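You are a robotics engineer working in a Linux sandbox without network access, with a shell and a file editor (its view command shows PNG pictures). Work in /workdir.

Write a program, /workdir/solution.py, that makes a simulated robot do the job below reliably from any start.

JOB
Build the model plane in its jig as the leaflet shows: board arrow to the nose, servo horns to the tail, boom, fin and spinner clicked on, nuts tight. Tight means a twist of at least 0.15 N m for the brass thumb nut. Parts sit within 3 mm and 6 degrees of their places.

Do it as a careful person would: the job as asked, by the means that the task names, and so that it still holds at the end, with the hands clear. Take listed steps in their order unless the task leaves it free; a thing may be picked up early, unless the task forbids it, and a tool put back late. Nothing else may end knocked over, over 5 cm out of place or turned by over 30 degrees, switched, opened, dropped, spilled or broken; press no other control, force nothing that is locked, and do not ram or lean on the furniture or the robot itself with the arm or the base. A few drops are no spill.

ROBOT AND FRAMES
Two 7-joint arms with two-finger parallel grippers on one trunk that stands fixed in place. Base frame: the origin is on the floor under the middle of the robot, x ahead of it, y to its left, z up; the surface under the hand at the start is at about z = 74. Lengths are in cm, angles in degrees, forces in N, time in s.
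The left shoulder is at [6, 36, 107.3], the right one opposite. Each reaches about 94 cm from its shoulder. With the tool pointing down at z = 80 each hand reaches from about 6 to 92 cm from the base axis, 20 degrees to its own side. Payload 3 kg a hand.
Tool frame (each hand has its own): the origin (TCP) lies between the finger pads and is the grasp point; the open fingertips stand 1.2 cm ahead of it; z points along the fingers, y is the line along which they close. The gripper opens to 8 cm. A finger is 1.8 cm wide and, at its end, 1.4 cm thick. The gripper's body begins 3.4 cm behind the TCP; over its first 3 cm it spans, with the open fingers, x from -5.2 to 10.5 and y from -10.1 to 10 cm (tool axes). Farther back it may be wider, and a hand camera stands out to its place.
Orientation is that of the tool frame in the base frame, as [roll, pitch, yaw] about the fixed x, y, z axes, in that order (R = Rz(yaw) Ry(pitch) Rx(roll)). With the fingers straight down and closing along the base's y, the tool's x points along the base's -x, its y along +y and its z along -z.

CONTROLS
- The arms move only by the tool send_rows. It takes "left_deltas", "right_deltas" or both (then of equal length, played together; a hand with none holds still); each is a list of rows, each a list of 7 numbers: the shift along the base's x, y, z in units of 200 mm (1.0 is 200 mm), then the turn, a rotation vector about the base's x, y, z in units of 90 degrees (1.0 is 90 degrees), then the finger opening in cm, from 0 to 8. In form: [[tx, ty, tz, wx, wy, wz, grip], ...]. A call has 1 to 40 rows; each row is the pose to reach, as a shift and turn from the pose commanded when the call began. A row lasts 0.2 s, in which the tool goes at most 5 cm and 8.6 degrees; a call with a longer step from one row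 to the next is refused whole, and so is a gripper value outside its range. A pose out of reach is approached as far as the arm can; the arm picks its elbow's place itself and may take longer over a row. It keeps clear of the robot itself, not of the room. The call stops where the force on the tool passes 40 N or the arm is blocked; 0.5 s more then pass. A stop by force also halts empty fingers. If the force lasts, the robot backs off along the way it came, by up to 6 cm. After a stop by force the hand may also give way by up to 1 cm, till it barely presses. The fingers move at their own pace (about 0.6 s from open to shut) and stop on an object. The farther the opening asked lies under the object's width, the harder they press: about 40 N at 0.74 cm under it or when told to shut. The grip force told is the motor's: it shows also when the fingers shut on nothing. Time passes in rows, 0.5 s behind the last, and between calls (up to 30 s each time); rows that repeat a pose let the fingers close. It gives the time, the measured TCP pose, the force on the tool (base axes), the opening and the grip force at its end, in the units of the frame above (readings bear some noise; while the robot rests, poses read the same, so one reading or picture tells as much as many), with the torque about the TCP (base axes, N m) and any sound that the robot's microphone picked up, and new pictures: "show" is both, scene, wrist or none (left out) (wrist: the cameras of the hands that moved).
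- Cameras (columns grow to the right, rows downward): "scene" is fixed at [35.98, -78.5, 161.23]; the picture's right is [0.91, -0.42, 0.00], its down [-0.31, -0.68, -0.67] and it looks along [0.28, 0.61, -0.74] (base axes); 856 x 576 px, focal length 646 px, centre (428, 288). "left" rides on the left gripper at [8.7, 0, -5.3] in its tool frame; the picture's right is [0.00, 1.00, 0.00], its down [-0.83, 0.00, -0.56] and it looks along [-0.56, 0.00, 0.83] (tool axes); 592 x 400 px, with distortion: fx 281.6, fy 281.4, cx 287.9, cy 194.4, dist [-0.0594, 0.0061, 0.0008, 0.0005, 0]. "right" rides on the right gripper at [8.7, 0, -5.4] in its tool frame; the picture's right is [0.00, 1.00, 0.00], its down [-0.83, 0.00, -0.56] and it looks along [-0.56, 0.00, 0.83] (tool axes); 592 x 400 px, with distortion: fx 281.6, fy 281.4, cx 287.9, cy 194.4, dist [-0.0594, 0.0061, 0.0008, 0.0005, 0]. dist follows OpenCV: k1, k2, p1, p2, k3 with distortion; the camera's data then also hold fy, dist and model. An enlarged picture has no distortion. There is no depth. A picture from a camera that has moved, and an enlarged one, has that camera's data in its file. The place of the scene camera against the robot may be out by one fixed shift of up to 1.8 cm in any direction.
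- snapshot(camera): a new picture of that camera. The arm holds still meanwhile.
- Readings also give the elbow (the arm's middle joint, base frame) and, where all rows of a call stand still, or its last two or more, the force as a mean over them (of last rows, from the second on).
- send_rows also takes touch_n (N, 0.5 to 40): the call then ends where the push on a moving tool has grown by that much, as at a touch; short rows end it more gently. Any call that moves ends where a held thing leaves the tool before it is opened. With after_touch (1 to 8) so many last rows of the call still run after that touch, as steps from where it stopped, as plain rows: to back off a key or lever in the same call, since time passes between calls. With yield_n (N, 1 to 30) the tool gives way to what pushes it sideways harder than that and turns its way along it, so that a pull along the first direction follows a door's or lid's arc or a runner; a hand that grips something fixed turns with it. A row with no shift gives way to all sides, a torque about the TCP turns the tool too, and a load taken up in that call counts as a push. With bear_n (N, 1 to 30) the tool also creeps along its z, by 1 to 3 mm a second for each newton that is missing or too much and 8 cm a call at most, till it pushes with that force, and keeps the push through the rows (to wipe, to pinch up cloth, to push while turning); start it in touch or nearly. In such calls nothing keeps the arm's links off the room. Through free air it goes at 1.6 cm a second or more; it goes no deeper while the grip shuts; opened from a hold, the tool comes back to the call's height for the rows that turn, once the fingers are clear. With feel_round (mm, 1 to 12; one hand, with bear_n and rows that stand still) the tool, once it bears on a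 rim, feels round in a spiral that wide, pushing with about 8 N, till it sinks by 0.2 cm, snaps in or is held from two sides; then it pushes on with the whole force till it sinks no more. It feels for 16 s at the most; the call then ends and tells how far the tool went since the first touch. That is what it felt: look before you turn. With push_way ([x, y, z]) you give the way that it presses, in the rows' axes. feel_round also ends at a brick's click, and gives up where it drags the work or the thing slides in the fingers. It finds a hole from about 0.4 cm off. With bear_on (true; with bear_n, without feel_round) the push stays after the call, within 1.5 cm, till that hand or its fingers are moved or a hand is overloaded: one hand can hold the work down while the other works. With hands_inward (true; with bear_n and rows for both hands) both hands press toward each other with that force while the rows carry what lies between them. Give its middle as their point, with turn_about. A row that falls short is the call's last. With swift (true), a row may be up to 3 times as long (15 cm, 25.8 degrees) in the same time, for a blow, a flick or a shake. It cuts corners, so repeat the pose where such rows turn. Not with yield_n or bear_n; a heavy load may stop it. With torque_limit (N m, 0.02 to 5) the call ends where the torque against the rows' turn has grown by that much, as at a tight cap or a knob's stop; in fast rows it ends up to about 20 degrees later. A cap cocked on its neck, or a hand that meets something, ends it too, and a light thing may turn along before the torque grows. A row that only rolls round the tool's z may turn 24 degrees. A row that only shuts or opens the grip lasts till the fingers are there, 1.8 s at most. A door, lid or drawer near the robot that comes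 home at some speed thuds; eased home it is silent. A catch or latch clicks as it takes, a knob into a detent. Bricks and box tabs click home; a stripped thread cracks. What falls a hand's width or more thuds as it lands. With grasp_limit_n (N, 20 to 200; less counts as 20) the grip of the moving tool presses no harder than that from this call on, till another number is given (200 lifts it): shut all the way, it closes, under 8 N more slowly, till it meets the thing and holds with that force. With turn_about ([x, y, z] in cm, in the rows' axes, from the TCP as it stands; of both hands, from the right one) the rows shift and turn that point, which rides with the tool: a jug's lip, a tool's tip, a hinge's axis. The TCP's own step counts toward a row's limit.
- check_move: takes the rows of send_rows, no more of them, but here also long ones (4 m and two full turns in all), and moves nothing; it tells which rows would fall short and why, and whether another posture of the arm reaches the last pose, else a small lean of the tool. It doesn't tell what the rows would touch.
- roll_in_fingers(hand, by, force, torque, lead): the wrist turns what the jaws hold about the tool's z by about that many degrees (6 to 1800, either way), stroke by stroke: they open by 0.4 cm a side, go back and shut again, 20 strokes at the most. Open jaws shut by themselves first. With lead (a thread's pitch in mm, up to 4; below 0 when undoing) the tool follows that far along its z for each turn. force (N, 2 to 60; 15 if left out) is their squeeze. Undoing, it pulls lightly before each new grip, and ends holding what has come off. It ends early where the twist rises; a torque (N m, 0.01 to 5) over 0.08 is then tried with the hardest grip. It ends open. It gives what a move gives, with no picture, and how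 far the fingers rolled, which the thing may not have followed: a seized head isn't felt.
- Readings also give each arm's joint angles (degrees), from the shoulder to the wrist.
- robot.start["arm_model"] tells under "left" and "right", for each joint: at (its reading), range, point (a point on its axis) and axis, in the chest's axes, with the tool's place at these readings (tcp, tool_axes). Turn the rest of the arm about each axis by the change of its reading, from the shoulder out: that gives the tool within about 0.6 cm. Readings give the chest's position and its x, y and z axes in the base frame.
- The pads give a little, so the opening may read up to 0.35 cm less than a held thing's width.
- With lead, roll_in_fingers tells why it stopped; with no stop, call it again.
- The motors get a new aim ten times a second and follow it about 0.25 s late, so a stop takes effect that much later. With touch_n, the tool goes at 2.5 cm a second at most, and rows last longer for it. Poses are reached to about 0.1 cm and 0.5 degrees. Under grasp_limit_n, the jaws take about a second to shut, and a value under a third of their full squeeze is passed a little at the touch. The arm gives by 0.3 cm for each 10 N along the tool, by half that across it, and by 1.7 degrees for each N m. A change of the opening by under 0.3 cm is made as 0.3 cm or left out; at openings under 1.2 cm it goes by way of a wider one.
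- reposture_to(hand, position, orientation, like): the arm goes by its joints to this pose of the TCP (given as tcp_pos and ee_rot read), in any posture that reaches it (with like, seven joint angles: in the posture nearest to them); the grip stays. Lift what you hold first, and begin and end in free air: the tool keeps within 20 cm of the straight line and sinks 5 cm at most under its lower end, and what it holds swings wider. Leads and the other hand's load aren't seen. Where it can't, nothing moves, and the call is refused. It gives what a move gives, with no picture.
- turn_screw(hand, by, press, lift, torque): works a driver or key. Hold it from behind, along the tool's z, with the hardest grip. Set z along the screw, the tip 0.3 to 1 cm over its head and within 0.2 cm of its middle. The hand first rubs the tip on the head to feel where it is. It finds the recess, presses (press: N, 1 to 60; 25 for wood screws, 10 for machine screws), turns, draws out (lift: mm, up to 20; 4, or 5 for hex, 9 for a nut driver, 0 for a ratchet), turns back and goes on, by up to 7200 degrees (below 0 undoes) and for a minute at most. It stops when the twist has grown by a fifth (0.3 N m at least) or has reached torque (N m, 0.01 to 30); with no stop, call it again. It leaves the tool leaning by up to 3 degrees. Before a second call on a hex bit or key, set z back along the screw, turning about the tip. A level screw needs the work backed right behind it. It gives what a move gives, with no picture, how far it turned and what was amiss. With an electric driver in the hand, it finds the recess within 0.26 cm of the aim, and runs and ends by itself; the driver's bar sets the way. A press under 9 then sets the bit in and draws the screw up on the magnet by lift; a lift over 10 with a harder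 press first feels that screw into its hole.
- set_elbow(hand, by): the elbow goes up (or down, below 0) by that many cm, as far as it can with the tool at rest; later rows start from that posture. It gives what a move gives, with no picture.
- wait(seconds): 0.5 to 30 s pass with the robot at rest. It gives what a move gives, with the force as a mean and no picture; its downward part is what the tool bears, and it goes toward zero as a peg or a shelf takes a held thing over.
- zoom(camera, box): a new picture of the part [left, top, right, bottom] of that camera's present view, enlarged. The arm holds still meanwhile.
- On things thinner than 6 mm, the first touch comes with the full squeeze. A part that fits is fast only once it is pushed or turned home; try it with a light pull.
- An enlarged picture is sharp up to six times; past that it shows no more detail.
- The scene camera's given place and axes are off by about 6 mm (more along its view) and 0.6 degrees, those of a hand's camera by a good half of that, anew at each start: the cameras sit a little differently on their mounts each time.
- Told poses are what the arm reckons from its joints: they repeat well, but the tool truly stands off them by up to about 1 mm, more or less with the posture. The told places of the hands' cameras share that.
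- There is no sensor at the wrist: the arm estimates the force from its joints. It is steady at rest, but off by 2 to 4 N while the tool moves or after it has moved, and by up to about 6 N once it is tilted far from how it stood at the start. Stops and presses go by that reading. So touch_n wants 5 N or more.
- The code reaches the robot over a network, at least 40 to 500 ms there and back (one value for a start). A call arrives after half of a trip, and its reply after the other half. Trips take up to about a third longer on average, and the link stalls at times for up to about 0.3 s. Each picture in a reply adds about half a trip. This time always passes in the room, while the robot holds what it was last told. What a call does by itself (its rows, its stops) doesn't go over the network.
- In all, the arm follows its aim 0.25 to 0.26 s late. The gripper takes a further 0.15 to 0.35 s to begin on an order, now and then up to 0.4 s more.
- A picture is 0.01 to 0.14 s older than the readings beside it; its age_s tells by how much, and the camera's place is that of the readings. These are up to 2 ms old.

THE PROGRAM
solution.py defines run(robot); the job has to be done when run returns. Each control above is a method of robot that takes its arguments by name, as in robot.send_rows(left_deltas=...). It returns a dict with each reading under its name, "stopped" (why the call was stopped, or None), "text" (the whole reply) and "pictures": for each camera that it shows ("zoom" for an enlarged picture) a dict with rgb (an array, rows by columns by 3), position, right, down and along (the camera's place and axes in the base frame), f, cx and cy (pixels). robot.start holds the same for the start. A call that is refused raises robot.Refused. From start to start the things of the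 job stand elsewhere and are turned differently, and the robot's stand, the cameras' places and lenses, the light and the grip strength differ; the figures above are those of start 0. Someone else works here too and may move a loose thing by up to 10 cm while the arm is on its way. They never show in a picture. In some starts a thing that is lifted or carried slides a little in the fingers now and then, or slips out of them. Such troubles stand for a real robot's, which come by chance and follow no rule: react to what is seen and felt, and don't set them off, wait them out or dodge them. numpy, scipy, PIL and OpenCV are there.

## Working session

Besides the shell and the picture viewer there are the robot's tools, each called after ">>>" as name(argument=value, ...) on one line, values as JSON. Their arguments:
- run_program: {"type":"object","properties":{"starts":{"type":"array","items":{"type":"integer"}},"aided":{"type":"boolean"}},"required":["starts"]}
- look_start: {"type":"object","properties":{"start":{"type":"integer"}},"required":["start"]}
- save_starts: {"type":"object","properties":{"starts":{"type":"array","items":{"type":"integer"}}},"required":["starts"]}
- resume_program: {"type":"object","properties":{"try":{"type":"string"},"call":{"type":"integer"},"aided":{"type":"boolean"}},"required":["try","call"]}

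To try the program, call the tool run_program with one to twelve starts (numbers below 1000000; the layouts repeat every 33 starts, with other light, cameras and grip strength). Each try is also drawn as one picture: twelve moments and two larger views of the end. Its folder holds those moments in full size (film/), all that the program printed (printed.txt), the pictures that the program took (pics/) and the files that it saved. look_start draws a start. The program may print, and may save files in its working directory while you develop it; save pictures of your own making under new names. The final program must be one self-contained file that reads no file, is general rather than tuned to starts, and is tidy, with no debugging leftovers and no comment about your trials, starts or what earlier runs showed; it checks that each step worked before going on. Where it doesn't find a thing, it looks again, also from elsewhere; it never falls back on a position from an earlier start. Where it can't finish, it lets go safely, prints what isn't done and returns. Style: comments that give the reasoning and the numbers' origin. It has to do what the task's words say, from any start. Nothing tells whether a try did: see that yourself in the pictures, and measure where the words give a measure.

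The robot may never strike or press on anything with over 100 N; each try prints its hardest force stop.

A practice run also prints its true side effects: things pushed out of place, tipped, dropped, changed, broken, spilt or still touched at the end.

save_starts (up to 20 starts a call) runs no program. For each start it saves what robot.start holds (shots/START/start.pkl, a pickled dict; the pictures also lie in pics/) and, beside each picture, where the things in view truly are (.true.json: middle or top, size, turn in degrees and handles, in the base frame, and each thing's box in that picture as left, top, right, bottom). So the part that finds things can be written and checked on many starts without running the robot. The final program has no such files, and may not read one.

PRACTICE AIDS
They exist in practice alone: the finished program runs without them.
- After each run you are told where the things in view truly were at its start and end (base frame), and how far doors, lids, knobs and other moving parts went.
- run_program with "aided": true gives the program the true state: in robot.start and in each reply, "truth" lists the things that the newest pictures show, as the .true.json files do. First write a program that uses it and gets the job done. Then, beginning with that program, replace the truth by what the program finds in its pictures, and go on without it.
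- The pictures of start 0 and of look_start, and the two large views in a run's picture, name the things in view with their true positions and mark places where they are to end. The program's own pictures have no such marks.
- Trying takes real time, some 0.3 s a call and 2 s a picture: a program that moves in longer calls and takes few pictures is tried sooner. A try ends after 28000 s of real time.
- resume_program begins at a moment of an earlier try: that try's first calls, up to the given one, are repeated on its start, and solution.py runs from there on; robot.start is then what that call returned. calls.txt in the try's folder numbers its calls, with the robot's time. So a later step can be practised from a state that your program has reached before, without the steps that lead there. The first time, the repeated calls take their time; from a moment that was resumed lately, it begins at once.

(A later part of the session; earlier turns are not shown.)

View /workdir/view/a.png

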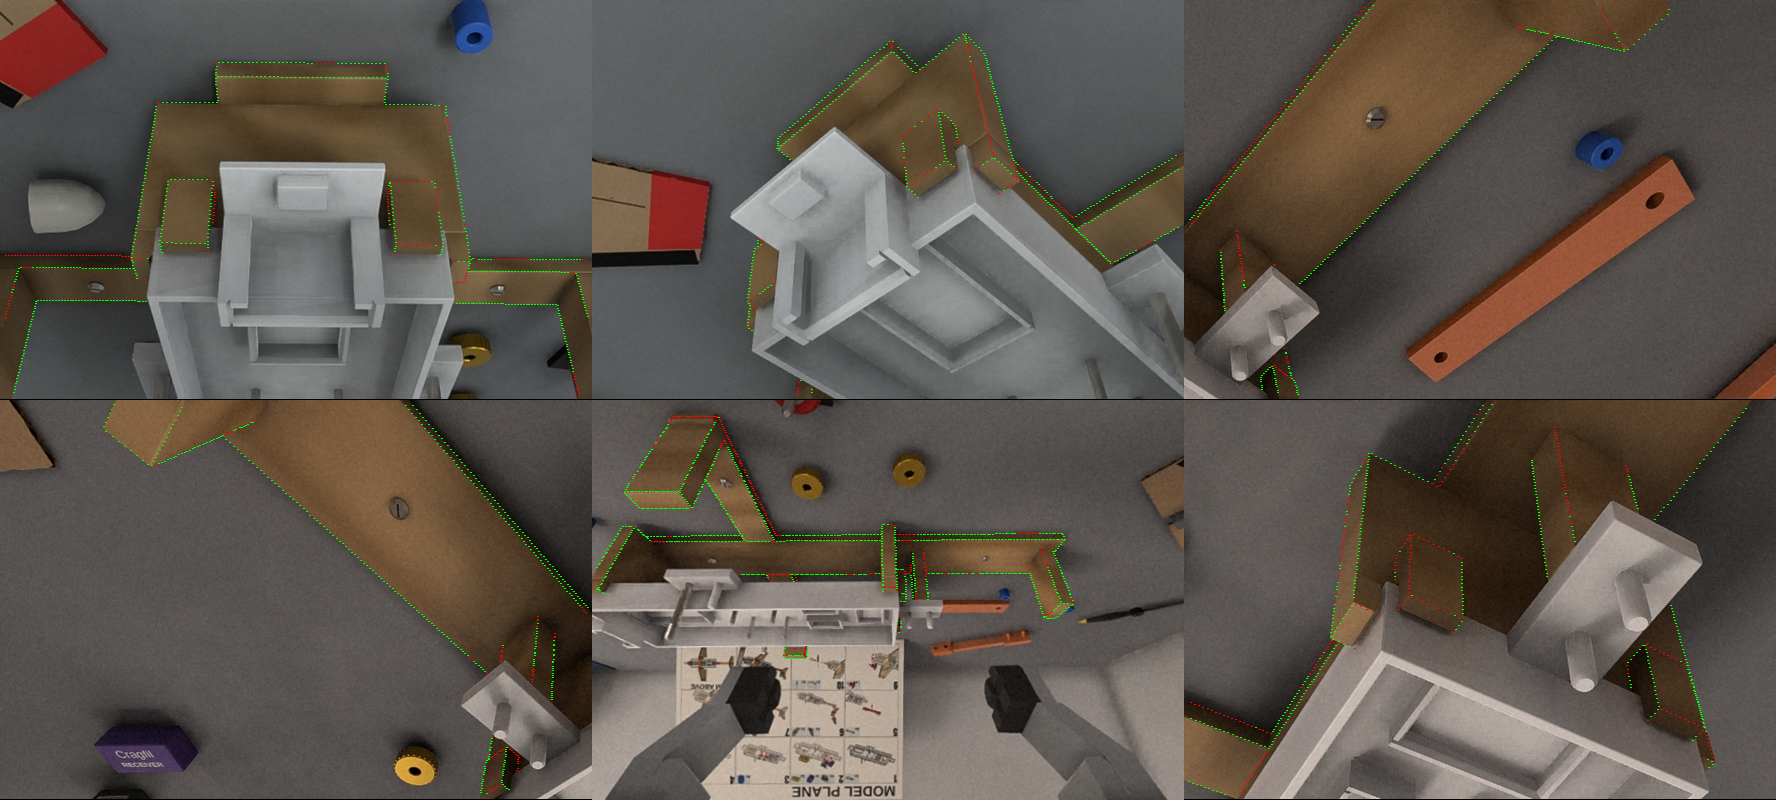

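```bash
cd /workdir && ls -la . src dev runs
```

```text
.:
total 48
drwxr-xr-x  9 agent agent 4096 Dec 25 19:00 .
drwxr-xr-x 22 root  root  4096 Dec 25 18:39 ..
drwxr-xr-x  2 agent agent 4096 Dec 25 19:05 dev
drwxr-xr-x  2 agent agent 4096 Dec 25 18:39 pics
drwxr-xr-x 13 agent agent 4096 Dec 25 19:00 runs
drwxr-xr-x 25 agent agent 4096 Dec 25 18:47 shots
-rw-r--r--  1 agent agent 6512 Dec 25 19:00 solution.py
drwxr-xr-x  2 agent agent 4096 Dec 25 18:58 src
drwxr-xr-x  3 agent agent 4096 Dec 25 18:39 start0
drwxr-xr-x  2 agent agent 4096 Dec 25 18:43 view

dev:
total 100
drwxr-xr-x 2 agent agent 4096 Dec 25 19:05 .
drwxr-xr-x 9 agent agent 4096 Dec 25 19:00 ..
-rw-r--r-- 1 agent agent 1791 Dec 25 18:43 base0.py
-rw-r--r-- 1 agent agent 8623 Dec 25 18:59 cal3.pkl
-rw-r--r-- 1 agent agent  655 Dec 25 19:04 cal3b.pkl
-rw-r--r-- 1 agent agent 5780 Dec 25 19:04 dv.py
-rw-r--r-- 1 agent agent  390 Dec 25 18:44 e1.py
-rw-r--r-- 1 agent agent 1924 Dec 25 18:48 e2.py
-rw-r--r-- 1 agent agent 4688 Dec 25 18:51 e3.py
-rw-r--r-- 1 agent agent  226 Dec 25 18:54 e4.py
-rw-r--r-- 1 agent agent 3514 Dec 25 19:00 e5.py
-rw-r--r-- 1 agent agent 1739 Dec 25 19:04 fus.pkl
-rw-r--r-- 1 agent agent  872 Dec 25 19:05 jig.pkl
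-rw-r--r-- 1 agent agent 1207 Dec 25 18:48 kin0.py
-rw-r--r-- 1 agent agent  496 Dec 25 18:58 m1.py
-rw-r--r-- 1 agent agent 1115 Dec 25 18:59 m2.py
-rw-r--r-- 1 agent agent 1317 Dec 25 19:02 m3.py
-rw-r--r-- 1 agent agent 2428 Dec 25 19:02 m4.py
-rw-r--r-- 1 agent agent 1468 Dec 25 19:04 m5.py
-rw-r--r-- 1 agent agent  662 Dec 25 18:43 mont.py
-rw-r--r-- 1 agent agent  889 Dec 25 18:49 ms.py

runs:
total 52
drwxr-xr-x 13 agent agent 4096 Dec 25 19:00 .
drwxr-xr-x  9 agent agent 4096 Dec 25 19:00 ..
drwxr-xr-x  3 agent agent 4096 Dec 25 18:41 002_start1
drwxr-xr-x  4 agent agent 4096 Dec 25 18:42 003_start2
drwxr-xr-x  4 agent agent 4096 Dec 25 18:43 004_start2
drwxr-xr-x  4 agent agent 4096 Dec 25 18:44 005_start2
drwxr-xr-x  4 agent agent 4096 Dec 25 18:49 007_start3
drwxr-xr-x  4 agent agent 4096 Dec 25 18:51 008_start10
drwxr-xr-x  4 agent agent 4096 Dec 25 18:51 008_start11
drwxr-xr-x  4 agent agent 4096 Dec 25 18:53 009_start10
drwxr-xr-x  4 agent agent 4096 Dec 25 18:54 009_start11
drwxr-xr-x  4 agent agent 4096 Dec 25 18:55 010_start11
drwxr-xr-x  4 agent agent 4096 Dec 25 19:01 011_start3

src:
total 24
drwxr-xr-x 2 agent agent 4096 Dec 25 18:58 .
drwxr-xr-x 9 agent agent 4096 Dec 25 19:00 ..
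-rw-r--r-- 1 agent agent 7845 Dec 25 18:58 a_geom.py
-rw-r--r-- 1 agent agent 6965 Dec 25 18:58 c_vision.py
```

```bash
cd /workdir && cat src/a_geom.py src/c_vision.py
```

```text
import itertools

import cv2
import numpy as np
from scipy.spatial import ConvexHull
from scipy.spatial.transform import Rotation

# ----------------------------------------------------------------------------------------------
# Poses and shapes.  Lengths are in cm, angles in degrees, poses are 4 x 4 matrices.
# ----------------------------------------------------------------------------------------------

X, Y, Z = np.eye(3)


def unit(v):
    v = np.asarray(v, float)
    return v / (np.linalg.norm(v, axis=-1, keepdims=True) + 1e-12)


def rotation(vector):
    """Rotation matrix of a rotation vector in radians."""
    return cv2.Rodrigues(np.asarray(vector, float))[0]


def rotvec(R):
    return Rotation.from_matrix(R[:3, :3]).as_rotvec()


def shift(x=0.0, y=0.0, z=0.0):
    T = np.eye(4)
    T[:3, 3] = x, y, z
    return T


def turn(axis, degrees):
    T = np.eye(4)
    T[:3, :3] = rotation(np.asarray(axis, float) * np.radians(degrees))
    return T


def pose(R, p):
    T = np.eye(4)
    T[:3, :3], T[:3, 3] = R[:3, :3], p
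    return T


def inv(T):
    return pose(T[:3, :3].T, -T[:3, :3].T @ T[:3, 3])


def apply(T, points):
    return np.asarray(points, float) @ T[:3, :3].T + T[:3, 3]


def nudge(v):
    """The pose for six numbers: a shift, then a rotation vector in radians."""
    return pose(rotation(v[3:]), v[:3])


def angle_between(A, B):
    return np.degrees(np.arccos(np.clip((np.trace(A[:3, :3].T @ B[:3, :3]) - 1) / 2, -1, 1)))


def blend(A, B, s):
    """The pose that lies the fraction s of the way from A to B."""
    return pose(rotation(s * rotvec(B[:3, :3] @ A[:3, :3].T)) @ A[:3, :3], A[:3, 3] + s * (B[:3, 3] - A[:3, 3]))


def ring(x, y, z, r, n=32):
    a = np.arange(n) * 2 * np.pi / n
    return np.c_[x + r * np.cos(a), y + r * np.sin(a), np.full(n, z)]


class Solid:
    """A convex body, given by its corners, with the name of its colour."""

    def __init__(self, points, paint, traced=True):
        self.hull = ConvexHull(np.asarray(points, float))
        self.points = self.hull.points[self.hull.vertices]
        _, first, self.face = np.unique(self.hull.equations.round(4) + 0.0, axis=0, return_index=True,
                                        return_inverse=True)
        self.planes = self.hull.equations[first]
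        self.paint, self.traced = paint, traced

    def edges(self):
        """Each edge as its two ends and the normals of the two faces that meet in it."""
        hull, face = self.hull, self.face.ravel()
        for i, neighbours in enumerate(hull.neighbors):
            for k, j in enumerate(neighbours):
                if i < j and face[i] != face[j]:
                    a, b = hull.points[np.delete(hull.simplices[i], k)]
                    yield a, b, hull.equations[i, :3], hull.equations[j, :3]


def box(x0, x1, y0, y1, z0, z1, paint, radius=0.0, traced=True):
    """A block, with its edges rounded to that radius."""
    if not radius:
        return Solid(list(itertools.product((x0, x1), (y0, y1), (z0, z1))), paint, traced)
    low, high = np.minimum([x0, y0, z0], [x1, y1, z1]), np.maximum([x0, y0, z0], [x1, y1, z1])
    octant = unit([v for v in itertools.product(range(5), repeat=3) if sum(v) == 4])
    signs = np.array(list(itertools.product((-1, 1), repeat=3)))
    return Solid(np.vstack([np.where(s > 0, high - radius, low + radius) + radius * s * octant for s in signs]),
                 paint, traced)


def lathe(x, y, profile, paint, n=32, frame=None, traced=True):
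    """A round body about an upright axis, from (height, radius) pairs."""
    points = np.vstack([ring(x, y, z, r, n) for z, r in profile])
    return Solid(points if frame is None else apply(frame, points), paint, traced)


def slab(outline, z0, z1, paint, frame=None, traced=True):
    points = np.array([(x, y, z) for x, y in outline for z in (z0, z1)], float)
    return Solid(points if frame is None else apply(frame, points), paint, traced)


def mark(outline, z, paint, frame=None, up=1):
    """A flat patch on a face: a label, a stripe or the mouth of a hole."""
    points = np.array([(p[0], p[1], z) for p in outline], float)
    frame = np.eye(4) if frame is None else frame
    return apply(frame, points), up * frame[:3, 2], paint


def hole(x, y, z, r, frame=None, up=1):
    return mark(ring(x, y, z, r, 20), z, "hole", frame, up)


def rectangle(x0, x1, y0, y1):
    return [(x0, y0), (x1, y0), (x1, y1), (x0, y1)]


class Shape:
    """A thing made of convex solids and flat marks, with its edges cut into short pieces."""

    def __init__(self, solids, marks=(), step=0.08, slack=0.03):
        self.solids, self.marks, self.slack = list(solids), list(marks), slack
        self.planes = np.vstack([s.planes for s in self.solids])
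        self.starts = np.cumsum([0] + [len(s.planes) for s in self.solids[:-1]])
        self.points = np.vstack([s.points for s in self.solids])
        low, high = self.points.min(0), self.points.max(0)
        self.middle, self.size = (low + high) / 2, high - low
        self.radius = np.linalg.norm(self.points - self.middle, axis=1).max()
        edges = [(*e, i) for i, s in enumerate(self.solids) if s.traced for e in s.edges()]
        edges += [(a, b, normal, normal, -1) for points, normal, _ in self.marks
                  for a, b in zip(points, np.roll(points, 1, 0))]
        self.at = np.zeros((0, 3))
        if edges:
            self._cut(*(np.array(column) for column in zip(*edges)), step)

    def _cut(self, a, b, n1, n2, owner, step):
        length = np.linalg.norm(b - a, axis=1)
        count = np.ceil(length / step).astype(int)
        i = np.repeat(np.arange(len(a)), count)
        s = (np.arange(len(i)) - np.repeat(np.cumsum(count) - count, count) + 0.5) / count[i]
        at, n1, n2 = a[i] + s[:, None] * (b - a)[i], n1[i], n2[i]
        # Where another solid lies on one of its faces, an edge is a seam or a soft inner corner.
        seam = (self.depth(at + 0.004 * n1 - 0.004 * unit(n2 - n1 * np.sum(n1 * n2, 1, keepdims=True))) > 0) \
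            | (self.depth(at + 0.004 * n2 - 0.004 * unit(n1 - n2 * np.sum(n1 * n2, 1, keepdims=True))) > 0)
        keep = ~seam
        self.at, self.n1, self.n2, i = at[keep], n1[keep], n2[keep], i[keep]
        self.along, self.length, self.owner = unit(b - a)[i], (length / count)[i], owner[i]
        # Faces that meet at under 28 degrees stand for a curved surface: only its outline shows.
        self.smooth = (np.sum(self.n1 * self.n2, 1) > 0.88) & (self.owner >= 0)

    def depth(self, points):
        """How deep each point lies in the shape; negative outside, and then never an overestimate of the gap."""
        out = np.empty(len(points))
        for k in range(0, len(points), 2000):
            heights = points[k:k + 2000] @ self.planes[:, :3].T + self.planes[:, 3]
            out[k:k + 2000] = -np.maximum.reduceat(heights, self.starts, axis=1).min(1)
        return out

    def hides(self, eye, points, grown=-0.012):
        """Which points the shape, grown by that much, hides from the eye (all in the shape's frame)."""
        rays = points - eye
        s = np.clip((self.middle - eye) @ rays.T / np.sum(rays * rays, 1), 0, 1)
        near = np.flatnonzero(np.linalg.norm(eye + s[:, None] * rays - self.middle, axis=1) < self.radius + grown + 0.1)
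        hidden = np.zeros(len(points), bool)
        if len(near):
            slope = (rays[near] @ self.planes[:, :3].T).astype(np.float32)
            slope[slope == 0] = 1e-9
            t = -(self.planes[:, :3] @ eye + self.planes[:, 3] - grown).astype(np.float32) / slope
            enter = np.maximum.reduceat(np.where(slope < 0, t, 0), self.starts, axis=1)
            leave = np.minimum.reduceat(np.where(slope > 0, t, 1), self.starts, axis=1)
            hidden[near] = (np.maximum(enter, 0) < np.minimum(leave, 1)).any(1)
        return hidden


# ----------------------------------------------------------------------------------------------
# Pictures, and fitting a shape's edges to them.
# ----------------------------------------------------------------------------------------------

class Picture:
    """One picture as from a plain pinhole camera.  T is the camera's pose: x right, y down, z ahead."""

    def __init__(self, data, mount_error=None):
        rgb = np.ascontiguousarray(data["rgb"][:, :, :3])
        self.height, self.width = rgb.shape[:2]
        # The told centre counts from the picture's corner, OpenCV from the first pixel's middle.
        self.f, self.centre = float(data["f"]), np.array([data["cx"], data["cy"]], float) - 0.5
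        if data.get("dist") is not None:
            K = np.array([[self.f, 0, self.centre[0]], [0, data.get("fy", self.f), self.centre[1]], [0, 0, 1]])
            plain = K.copy()
            plain[1, 1] = self.f
            maps = cv2.initUndistortRectifyMap(K, np.array(data["dist"], float), None, plain,
                                               (self.width, self.height), cv2.CV_32FC1)
            rgb = cv2.remap(rgb, *maps, cv2.INTER_CUBIC, borderMode=cv2.BORDER_REPLICATE)
        self.rgb = rgb
        axes = np.array([data["right"], data["down"], data["along"]], float).T
        self.told = pose(Rotation.from_matrix(axes).as_matrix(), data["position"])
        self.T = self.told if mount_error is None else self.told @ mount_error
        self._smooth = None

    @property
    def eye(self):
        return self.T[:3, 3]

    @property
    def smooth(self):
        if self._smooth is None:
            self._smooth = cv2.GaussianBlur(self.rgb.astype(np.float32), (0, 0), 0.8)
        return self._smooth

    def pixels(self, local):
        """Where points given in the camera's frame show."""
        return self.centre + self.f * local[..., :2] / np.maximum(local[..., 2:], 1e-3)

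    def project(self, points):
        return self.pixels(apply(inv(self.T), points))

    def inside(self, uv, border=0):
        return (uv[..., 0] >= border) & (uv[..., 0] <= self.width - 1 - border) \
            & (uv[..., 1] >= border) & (uv[..., 1] <= self.height - 1 - border)

    def on_level(self, uv, z):
        """The points at height z that show at these pixels."""
        uv = np.asarray(uv, float)
        rays = np.concatenate([(uv - self.centre) / self.f, np.ones(uv.shape[:-1] + (1,))], -1) @ self.T[:3, :3].T
        return self.eye + rays * (z - self.eye[2]) / np.minimum(rays[..., 2:], -1e-3)


class Trace:
    """The edges of a shape that should show in a picture, and the steps in colour found beside them.

    `reach` is how many pixels to either side are searched; `others` are (shape, pose) pairs that may hide it.
    """

    def __init__(self, picture, shape, T, reach, others=(), most=500, region=None):
        self.picture = picture
        M = inv(picture.T) @ T
        eye = inv(M)[:3, 3]
        rays = unit(eye - shape.at)
        c1, c2 = np.sum(shape.n1 * rays, 1), np.sum(shape.n2 * rays, 1)
        i = np.flatnonzero(np.where(shape.smooth, c1 * c2 < 0, np.maximum(c1, c2) > 0.1))
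        if region is not None:
            i = i[region(shape.at[i])]
        local = apply(M, shape.at[i])
        uv = picture.pixels(local)
        seen = (local[:, 2] > 1) & picture.inside(uv, 4)
        i, local, uv = i[seen], local[seen], uv[seen]
        tangent = picture.pixels(local + shape.along[i] @ M[:3, :3].T * shape.length[i, None]) - uv
        run = np.cumsum(np.linalg.norm(tangent, axis=1))
        spacing = max(2.5, run[-1] / (1.5 * most)) if len(run) else 1
        pick = np.flatnonzero(np.diff(np.floor(run / spacing), prepend=0) > 0)
        pick = pick[~shape.hides(eye, shape.at[i[pick]])]
        for other, place in others:
            N = inv(place) @ T
            pick = pick[~other.hides(apply(N, eye), apply(N, shape.at[i[pick]]), other.slack)]
        self.index = i[pick]
        self.at, self.uv, self.tangent = shape.at[self.index], uv[pick], unit(tangent[pick])
        self.outline = (c1 * c2)[self.index] < 0
        self.normal = self.tangent[:, ::-1] * (1, -1)
        self._search(int(np.ceil(reach)) + 1)

    def _search(self, reach, keep=4):
        n = len(self.at)
        self.offset, self.strength = np.zeros((n, keep)), np.zeros((n, keep))
        if not n:
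            return
        s = np.arange(-reach - 1, reach + 2)
        line = self.uv[:, None] + s[None, :, None] * self.normal[:, None]
        profile = sum(cv2.remap(self.picture.smooth, (line + k * self.tangent[:, None]).astype(np.float32), None,
                                cv2.INTER_LINEAR, borderMode=cv2.BORDER_REPLICATE) for k in (-1.5, 0, 1.5)) / 3
        step = np.linalg.norm(profile[:, 2:] - profile[:, :-2], axis=2) / (2 * np.sqrt(3))
        before, here, after = step[:, :-2], step[:, 1:-1], step[:, 2:]
        # A peak counts by how far it stands over its flanks, which leaves out soft shadows.
        padded = np.pad(step, ((0, 0), (3, 3)), mode="edge")
        flank = (padded[:, 1:-7] + padded[:, 7:-1]) / 2
        peak = np.where((here >= before) & (here > after), np.maximum(here - 0.7 * flank, 0), 0)
        best = np.argsort(-peak, axis=1)[:, :keep]
        fine = 0.5 * (before - after) / np.minimum(before - 2 * here + after, -1e-6)
        rows = np.arange(n)[:, None]
        self.offset[:, :best.shape[1]] = best - (reach - 1) + np.clip(fine[rows, best], -0.5, 0.5)
        # Grain gives steps of under 1 grey level a pixel; from about 4 on, a step is surely an edge.
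        self.strength[:, :best.shape[1]] = peak[rows, best] ** 2 / (peak[rows, best] ** 2 + 2.0 ** 2)

    def misfit(self, M, sigma, at=None):
        """For the shape at pose M in the camera's frame: each point's distance to its edge in pixels,
        how much to trust that, and the distance's derivative by the point's place in the camera's frame."""
        local = apply(M, self.at if at is None else at)
        moved = np.sum((self.picture.pixels(local) - self.uv) * self.normal, 1)
        gaps = self.offset - moved[:, None]
        chance = self.strength * np.exp(-0.5 * (gaps / sigma) ** 2)
        total = chance.sum(1)
        gap = (chance * gaps).sum(1) / (total + 1e-12)
        scale = self.picture.f / local[:, 2:]
        slope = np.c_[self.normal * scale, -np.sum(self.normal * local[:, :2], 1, keepdims=True) * scale / local[:, 2:]]
        return gap, total / (total + 0.25), slope

    def support(self, M, sigma=1.0):
        """For each point, how surely an edge lies within about sigma pixels of it (0 to 1)."""
        moved = np.sum((self.picture.pixels(apply(M, self.at)) - self.uv) * self.normal, 1)
        return (self.strength * np.exp(-0.5 * ((self.offset - moved[:, None]) / sigma) ** 2)).max(1)


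def by_nudge(slope, points):
    """Derivatives by the six numbers of a nudge, from those by the nudged points."""
    return np.c_[slope, np.cross(points, slope)]
```

```bash
cd /workdir && cat dev/dv.py dev/ms.py dev/base0.py dev/kin0.py dev/m4.py dev/m5.py
```

```text
import os; os.environ["OPENBLAS_NUM_THREADS"]="1"
import sys,pickle,os
sys.path.insert(0,'/workdir/dev')
exec(open('/workdir/src/a_geom.py').read()); 
if os.path.exists('/workdir/src/b_kit.py'): exec(open('/workdir/src/b_kit.py').read())
exec(open('/workdir/src/c_vision.py').read())
from ms import mont
np.set_printoptions(precision=3,suppress=True,linewidth=170)
def load(run,ME=None):
    S=pickle.load(open(f'/workdir/runs/{run}/shots.pkl','rb'))
    for s in S: s['P']=Picture(s['pic'],None if not ME or s['side'] not in ME else ME[s['side']])
    return S
def tri(pics,uvs):
    A=np.zeros((3,3)); b=np.zeros(3)
    for p,uv in zip(pics,uvs):
        d=unit(p.T[:3,:3]@np.r_[(np.array(uv)-p.centre)/p.f,1]); Q=np.eye(3)-np.outer(d,d); A+=Q; b+=Q@p.eye
    return np.linalg.solve(A,b)
def overlay(p,items,sc=1,others=()):
    im=cv2.resize(p.rgb,None,fx=sc,fy=sc,interpolation=cv2.INTER_CUBIC)
    for sh,T in items:
        t=Trace(p,sh,T,3,[(a,b) for a,b in list(items)+list(others) if a is not sh or b is not T],most=1500); su=t.support(inv(p.T)@T,1.0)
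        for uv,s in zip(t.uv,su):
            u,v=((uv+.5)*sc-.5).round().astype(int); im[v,u]=(0,255,0) if s>.4 else (255,0,0); im[v,min(u+1,im.shape[1]-1)]=im[v,u]
    return im
def ortho(p,F,x0,x1,y0,y1,z,res,grid=1.0):
    """rectify onto plane z of frame F; x to the right, y up"""
    xs=np.arange(x0,x1,res); ys=np.arange(y1,y0,-res); G=np.stack([*np.meshgrid(xs,ys),np.full((len(ys),len(xs)),z)],-1)
    uv=p.project(apply(F,G)).astype(np.float32); im=cv2.remap(p.rgb,uv,None,cv2.INTER_CUBIC)
    if grid:
        o=im.copy()
        for x in np.arange(np.ceil(x0/grid)*grid,x1,grid):
            u=int(round((x-x0)/res)); cv2.line(o,(u,0),(u,len(ys)),(0,255,255),1); cv2.putText(im,f'{x:g}',(u+2,len(ys)-4),0,.35,(255,255,0),1); cv2.putText(o,f'{x:g}',(u+2,len(ys)-4),0,.35,(255,255,0),1)
        for y in np.arange(np.ceil(y0/grid)*grid,y1,grid):
            v=int(round((y1-y)/res)); cv2.line(o,(0,v),(len(xs),v),(0,255,255),1); cv2.putText(im,f'{y:g}',(2,v-2),0,.35,(255,255,0),1); cv2.putText(o,f'{y:g}',(2,v-2),0,.35,(255,255,0),1)
        im=cv2.addWeighted(im,.75,o,.25,0)
    return im
def bundle(build,par,free,groups,ME,sig=(4,2,1.2),cams=True,others=(),pose_sd=(9,9,9,1,1,1),jit=0.0,verbose=True):
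    """groups: list of dict(T=pose, shots=[...], me={side:key}); fits shape parameters, poses and camera mounts.
    build(par)->Shape must keep topology under small changes"""
    keys=sorted(ME) if cams else []
    for sg in sig:
        sh=build(par); D=[]
        from scipy.spatial import cKDTree
        for k in free:
            q=dict(par); q[k]+=0.003; s2=build(q)
            if len(s2.at)==len(sh.at) and np.abs(s2.at-sh.at).max()<.02: D.append((s2.at-sh.at)/.003)
            else:
                f=lambda s:np.c_[s.at,(s.n1+s.n2)*.3,np.abs(s.along)*.3]
                j=cKDTree(f(s2)).query(f(sh))[1]; d=s2.at[j]-sh.at; d-=s2.along[j]*np.sum(d*s2.along[j],1,keepdims=True); d[np.linalg.norm(d,axis=1)>.008]=0; D.append(d/.003)
        D=np.array(D).reshape(len(free),len(sh.at),3); dp=np.zeros(len(free))
        TR=[]
        for gi,g in enumerate(groups):
            for s in g['shots']:
                s['P'].T=s['P'].told@ME[g['me'][s['side']]]@s.get('jit',np.eye(4)); px=sg*(1 if 'dist' not in s['pic'] else .6)
                t=Trace(s['P'],sh,g['T'],3*px+1,g.get('others',()),most=900)
                if len(t.at)>10: TR.append((gi,s,t,max(px,.8)))
        stations=sorted({tuple(s['P'].told[:3,3]) for _,s,_,_ in TR}) if jit else []
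        n=len(free)+6*len(groups)+6*len(keys)+6*len(stations)
        for it in range(6):
            H=np.zeros((n,n)); b=np.zeros(n); st=[]
            for gi,s,t,px in TR:
                g=groups[gi]; key=g['me'][s['side']]; M=inv(s['P'].told@ME[key]@s.get('jit',np.eye(4)))@g['T']
                at=t.at+np.einsum('k,knj->nj',dp,D[:,t.index]); gap,w,sl=t.misfit(M,px,at); so=sl@M[:3,:3]
                J=np.zeros((len(gap),n)); J[:,:len(free)]=np.einsum('nj,knj->nk',so,D[:,t.index]); o=len(free)+6*gi; J[:,o:o+6]=by_nudge(so,at)
                if cams: o=len(free)+6*len(groups)+6*keys.index(key); J[:,o:o+6]=-by_nudge(sl,apply(M,at))
                if jit: o=n-6*len(stations)+6*stations.index(tuple(s['P'].told[:3,3])); J[:,o:o+6]=-by_nudge(sl,apply(M,at))
                H+=J.T@(J*w[:,None]); b+=J.T@(gap*w); st.append((np.sum(w*gap**2),w.sum(),len(w)))
            pr=np.r_[np.full(len(free),200.),np.tile(1/np.array(pose_sd)**2,len(groups)),np.tile([20,20,20,1e4,1e4,1e4],len(keys)),np.tile(np.array([1,1,1,900,900,900])*10/max(jit,1e-3)**2,len(stations))]
            for k,stn in enumerate(stations):
                s=[s for _,s,_,_ in TR if tuple(s['P'].told[:3,3])==stn][0]; Jm=s.get('jit',np.eye(4)); o=n-6*len(stations)+6*k; b[o:o+6]-=pr[o:o+6]*np.r_[Jm[:3,3],rotvec(Jm)]
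            x=np.linalg.solve(H+np.diag(pr),b); dp+=x[:len(free)]
            for gi,g in enumerate(groups): g['T']=g['T']@nudge(x[len(free)+6*gi:][:6])
            for ki,k in enumerate(keys): ME[k]=ME[k]@nudge(x[len(free)+6*len(groups)+6*ki:][:6])
            for g in groups:
                for s in g['shots']:
                    stn=tuple(s['P'].told[:3,3])
                    if stn in stations: s['jit']=s.get('jit',np.eye(4))@nudge(x[n-6*len(stations)+6*stations.index(stn):][:6])
        for k,d in zip(free,dp): par[k]+=d
        st=np.array(st).sum(0)
        if verbose: print(f'sigma {sg}: rms {np.sqrt(st[0]/st[1]):.2f} px, matched {st[1]/st[2]:.2f}')
    for g in groups:
        for s in g['shots']: s['P'].T=s['P'].told@ME[g['me'][s['side']]]@s.get('jit',np.eye(4))
    if verbose: print({k:round(float(par[k]),3) for k in free})
def show(T): return np.r_[T[:3,3],Rotation.from_matrix(T[:3,:3]).as_euler('xyz',degrees=True)]
import sys,pickle,cv2,numpy as np
def mont(ims,cols,out,sc=1,labels=None):
    ims=[cv2.resize(i,None,fx=sc,fy=sc,interpolation=cv2.INTER_AREA if sc<1 else cv2.INTER_CUBIC) if sc!=1 else i.copy() for i in ims]
    h=max(i.shape[0] for i in ims); w=max(i.shape[1] for i in ims)
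    rows=(len(ims)+cols-1)//cols; o=np.zeros((rows*h,cols*w,3),np.uint8)
    for k,im in enumerate(ims):
        im=np.ascontiguousarray(im)
        if labels is not None: cv2.putText(im,str(labels[k]),(4,16),0,0.55,(255,255,0),2)
        o[k//cols*h:k//cols*h+im.shape[0],k%cols*w:k%cols*w+im.shape[1]]=im
    cv2.imwrite('/workdir/view/'+out+'.png',o[:,:,::-1])
if __name__=='__main__':
    S=pickle.load(open(sys.argv[1],'rb')); idx=eval(sys.argv[2]); idx=[i for i in idx if i<len(S)]
    mont([S[i]['pic']['rgb'] for i in idx],int(sys.argv[3]),sys.argv[5] if len(sys.argv)>5 else 'a',float(sys.argv[4]),idx)
import numpy as np, time, cv2, pickle
from scipy.spatial.transform import Rotation as Ro
DOWN=np.array([[-1,0,0],[0,1,0],[0,0,-1.]])
def Rz(a): return Ro.from_euler('z',a,degrees=True).as_matrix()
def Ry(a): return Ro.from_euler('y',a,degrees=True).as_matrix()
def Rx(a): return Ro.from_euler('x',a,degrees=True).as_matrix()
class Arm:
    def __init__(s,robot,side):
        s.r=robot; s.side=side; s.upd(robot.start); s.p=s.mp.copy(); s.R=s.mR.copy(); s.g=8.0
    def upd(s,d):
        s.d=d; k=s.side
        s.mp=np.array(d[k+'_tcp_pos']); s.mR=Ro.from_euler('xyz',d[k+'_ee_rot'],degrees=True).as_matrix()
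        s.f=np.array(d[k+'_contact_force']); s.gap=d[k+'_finger_gap']; s.q=d[k+'_joint angles']
    def go(s,p=None,R=None,g=None,v=4.0,w=8.0,hold=0,**kw):
        p=s.p if p is None else np.array(p,float); R=s.R if R is None else R; g=s.g if g is None else g
        rv=Ro.from_matrix(R@s.R.T).as_rotvec(degrees=True); d=p-s.p
        n=max(1,int(np.ceil(max(np.linalg.norm(d)/v,np.linalg.norm(rv)/w))))
        if n+hold>40:
            s.go(s.p+d/2,Ro.from_rotvec(rv/2,degrees=True).as_matrix()@s.R,g,v,w); return s.go(p,R,g,v,w,hold,**kw)
        rows=[[*(d*min(1,i/n)/20),*(rv*min(1,i/n)/90),g] for i in range(1,n+1+hold)]
        o=s.r.send_rows(**{s.side+'_deltas':[[float(x) for x in r] for r in rows]},**kw)
        s.upd(o); s.g=g
        if o['stopped']: print('STOP',o['stopped']); s.p=s.mp.copy(); s.R=s.mR.copy()
        else: s.p=p; s.R=R
        return o
CAM=np.array([8.7,0,-5.3]); ALONG=np.array([-.56,0,.83])
def look_pose(target,dist,yaw=0,tilt=0):
    """tool pose such that the camera looks at target from dist; tilt 0 = camera straight down, positive = looks forward"""
    R=Rz(yaw)@Ry(34-tilt)@DOWN
    c=np.array(target)-R@ALONG*dist
    return c-R@CAM,R
def rot(axis,a):
    x,y,z=axis; K=np.array([[0,-z,y],[z,0,-x],[-y,x,0]]); return np.eye(3)+np.sin(a)*K+(1-np.cos(a))*K@K
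class Kin:
    def __init__(s,start,side):
        m=start['arm_model'][side]; s.q0=np.radians(m['at']); s.lim=np.radians(m['range'])
        c=np.array(start['chest position']); s.pt=np.array(m['point'])+c; s.ax=np.array(m['axis']); s.ax/=np.linalg.norm(s.ax,axis=1)[:,None]
        s.tcp=np.array(m['tcp'])+c; s.R0=Ro.from_matrix(np.array(m['tool_axes']).T).as_matrix()
    def fk(s,q):
        R=np.eye(3); t=np.zeros(3); P=[];A=[]
        for i in range(7):
            P.append(R@s.pt[i]+t); A.append(R@s.ax[i])
            r=rot(s.ax[i],q[i]-s.q0[i]); t=t+R@(s.pt[i]-r@s.pt[i]); R=R@r
        return R@s.tcp+t,R@s.R0,np.array(P),np.array(A)
    def ik(s,p,R,q):
        q=q.copy()
        for it in range(100):
            t,Rt,P,A=s.fk(q); e=np.r_[p-t,20*Ro.from_matrix(R@Rt.T).as_rotvec()]
            if np.linalg.norm(e)<.02: return q,True
            J=np.r_[np.cross(A,t-P).T,20*A.T]; dq=J.T@np.linalg.solve(J@J.T+4*np.eye(6),e); dq*=min(1,.3/np.abs(dq).max())
            q=np.clip(q+dq,s.lim[:,0]+.05,s.lim[:,1]-.05); q[3]=max(q[3],np.radians(30))
        return q,False
exec(open('/workdir/dev/dv.py').read())
_,ME,_=pickle.load(open('/workdir/dev/cal3.pkl','rb'))
F=shift(67.1,-3.5,74)@turn(Z,-90)
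S=[s for s in load('011_start3',ME)+load('007_start3',ME) if s['tag'] not in('hand','fing')]
def pocket(x,y,a,b,t,z0,z1,c,ch):
    out=[]
    for k in range(4):
        h,w=(a,b) if k%2==0 else (b,a); e=t if k%2==0 else 0
        pts=[(u,v,z) for v in (-w-e,w+e) for u,z in ((h,z0),(h+t,z0),(h+t,z1),(h+c,z1),(h,z1-ch))]
        out.append(Solid(apply(shift(x,y,0)@turn(Z,90*k),pts),'white'))
    return out
def peg(x,y,r,z0,z1,rt,c): return lathe(x,y,[(z0,r),(z1-c,r),(z1,rt)],'white',16)
par=dict(L=13.,W=4.5,H=9.2,w=.3,B=6.5,Fl=6.8,
 rx=-10.5,ra=1.18,rb=2.08,rh=7.8,sx=-5.9,sy=1.7,sa=1.38,sb=.72,sh=7.9,bx=9.,ba=3.18,bb=1.58,bh=7.8,t=.25,c=.15,ch=.25,
 p0=-1.9,p1=1.9,py=1.9,pr=.18,ph=9.2,prt=.08,pc=.2,
 w0=.3,w1=5.6,wy=6.5,wz0=6.5,wz1=7.3,gx=1.6,gy=5.6,gr=.3,gh=9.3,grt=.2,gc=.15,ux=4.1,uy=5.6,ur=.3,uh=12.3,urt=.2,uc=.15,
 t0=-17.8,ty=1.15,tz0=6.5,tz1=7.3,q0=-14.4,q1=-16.6,qr=.3,qh=9.1,qrt=.2,qc=.15,
 nx=15.93,ny=2.27,r0=14.84,r1=15.74,ry=.7,rz=7.33,s0=12.7,s1=13.95,si=1.97,sz=10.,l0=13.55,ly=1.5,lc=.15)
def build(p,parts='all'):
    globals().update({'_'+k:v for k,v in p.items()})
    o=[box(-_L,_L,_W-_w,_W,_B,_H,'white'),box(-_L,_L,-_W,_w-_W,_B,_H,'white'),box(-_L,_w-_L,_w-_W,_W-_w,_B,_H,'white'),box(_L-_w,_L,_w-_W,_W-_w,_B,_H,'white'),box(-_L+.1,_L-.1,-_W+.1,_W-.1,_B,_Fl,'white',traced=False)]
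    o+=pocket(_rx,0,_ra,_rb,_t,_Fl,_rh,_c,_ch)+pocket(_bx,0,_ba,_bb,_t,_Fl,_bh,_c,_ch)
    for s in (-1,1):
        o+=pocket(_sx,s*_sy,_sa,_sb,_t,_Fl,_sh,_c,_ch)+[peg(x,s*_py,_pr,_Fl,_ph,_prt,_pc) for x in (_p0,_p1)]
        o+=[box(_w0,_w1,s*_W,s*_wy,_wz0,_wz1,'white'),peg(_gx,s*_gy,_gr,_wz1,_gh,_grt,_gc),peg(_ux,s*_uy,_ur,_wz1,_uh,_urt,_uc)]
        o+=[box(_s0,_s1,s*_si,s*_ny,_Fl,_sz,'white'),box(_l0,_s1,s*_ly,s*_si,_Fl,_sz,'white')]
    o+=[box(_t0,-_L,-_ty,_ty,_tz0,_tz1,'white')]+[peg(x,0,_qr,_tz1,_qh,_qrt,_qc) for x in (_q0,_q1)]
    o+=[box(_L,_nx,-_ny,_ny,_B,_Fl,'white'),box(_r0,_r1,-_ry,_ry,_Fl,_rz,'white'),box(_s0,_L,-_si,_si,_H,_sz,'white')]
    return Shape(o,step=.12)
if __name__=='__main__':
    if os.path.exists('/workdir/dev/fus.pkl'): par.update(pickle.load(open('/workdir/dev/fus.pkl','rb')))
    exec(sys.argv[1])
    sh=build(par); pickle.dump(par,open('/workdir/dev/fus.pkl','wb'))
    mont([overlay(S[i]['P'],[(sh,F)]) for i in eval(sys.argv[2])],3,'a')
exec(open('/workdir/dev/dv.py').read())
F,ME,_=pickle.load(open('/workdir/dev/cal3b.pkl','rb'))
S=[s for s in load('011_start3',ME)+load('007_start3',ME) if s['tag'] not in('hand','fing')]
src=open('/workdir/dev/m4.py').read(); exec(src[src.index('def pocket'):src.index("if __name__")]); fus=build(pickle.load(open('/workdir/dev/fus.pkl','rb')))
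par=dict(b0=-30.,b1=14.6,bw=3.,bh=.8,c0=-.9,c1=2.1,cw=15.,ch=.8,wi=13.8,wh=7.3,tp0=-30.,tp1=-28.8,tw=1.5,th=7.3,
  r0=-12.9,r1=-11.7,rw=5.4,f0=11.7,f1=12.9,ki=4.55,kh=7.6,e0=-14.,e1=-13.05,y0=2.7,y1=4.2,eh=7.6,n0=13.05,n1=14.,m0=-15.8,m1=-14.6,mw=.8,ez=5.5)
def build(p):
    globals().update({'_'+k:v for k,v in p.items()}); w='wood'
    o=[box(_b0,_b1,-_bw,_bw,0,_bh,w),box(_c0,_c1,-_cw,_cw,0,_ch,w),box(_tp0,_tp1,-_tw,_tw,_bh,_th,w),box(_r0,_r1,-_rw,_rw,_bh,6.58,w),box(_f0,_f1,-_rw,_rw,_bh,6.58,w),box(_m0,_m1,-_mw,_mw,_bh,6.58,w)]
    for s in (-1,1):
        o+=[box(_c0,_c1,s*_wi,s*_cw,_ch,_wh,w),box(_r0,_r1,s*_ki,s*_rw,6.58,_kh,w),box(_f0,_f1,s*_ki,s*_rw,6.58,_kh,w),box(_e0,_e1,s*_y0,s*_y1,_ez,_eh,w),box(_n0,_n1,s*_y0,s*_y1,_ez,_eh,w)]
    return Shape(o,step=.15)
if os.path.exists('/workdir/dev/jig.pkl'): par.update(pickle.load(open('/workdir/dev/jig.pkl','rb')))
g=dict(T=F,shots=S,me={'left':'left','right':'right'},others=[(fus,F)])
exec(sys.argv[1]); sh=build(par); pickle.dump(par,open('/workdir/dev/jig.pkl','wb'))
mont([overlay(S[i]['P'],[(sh,F)],others=[(fus,F)]) for i in eval(sys.argv[2])],3,'a')
```

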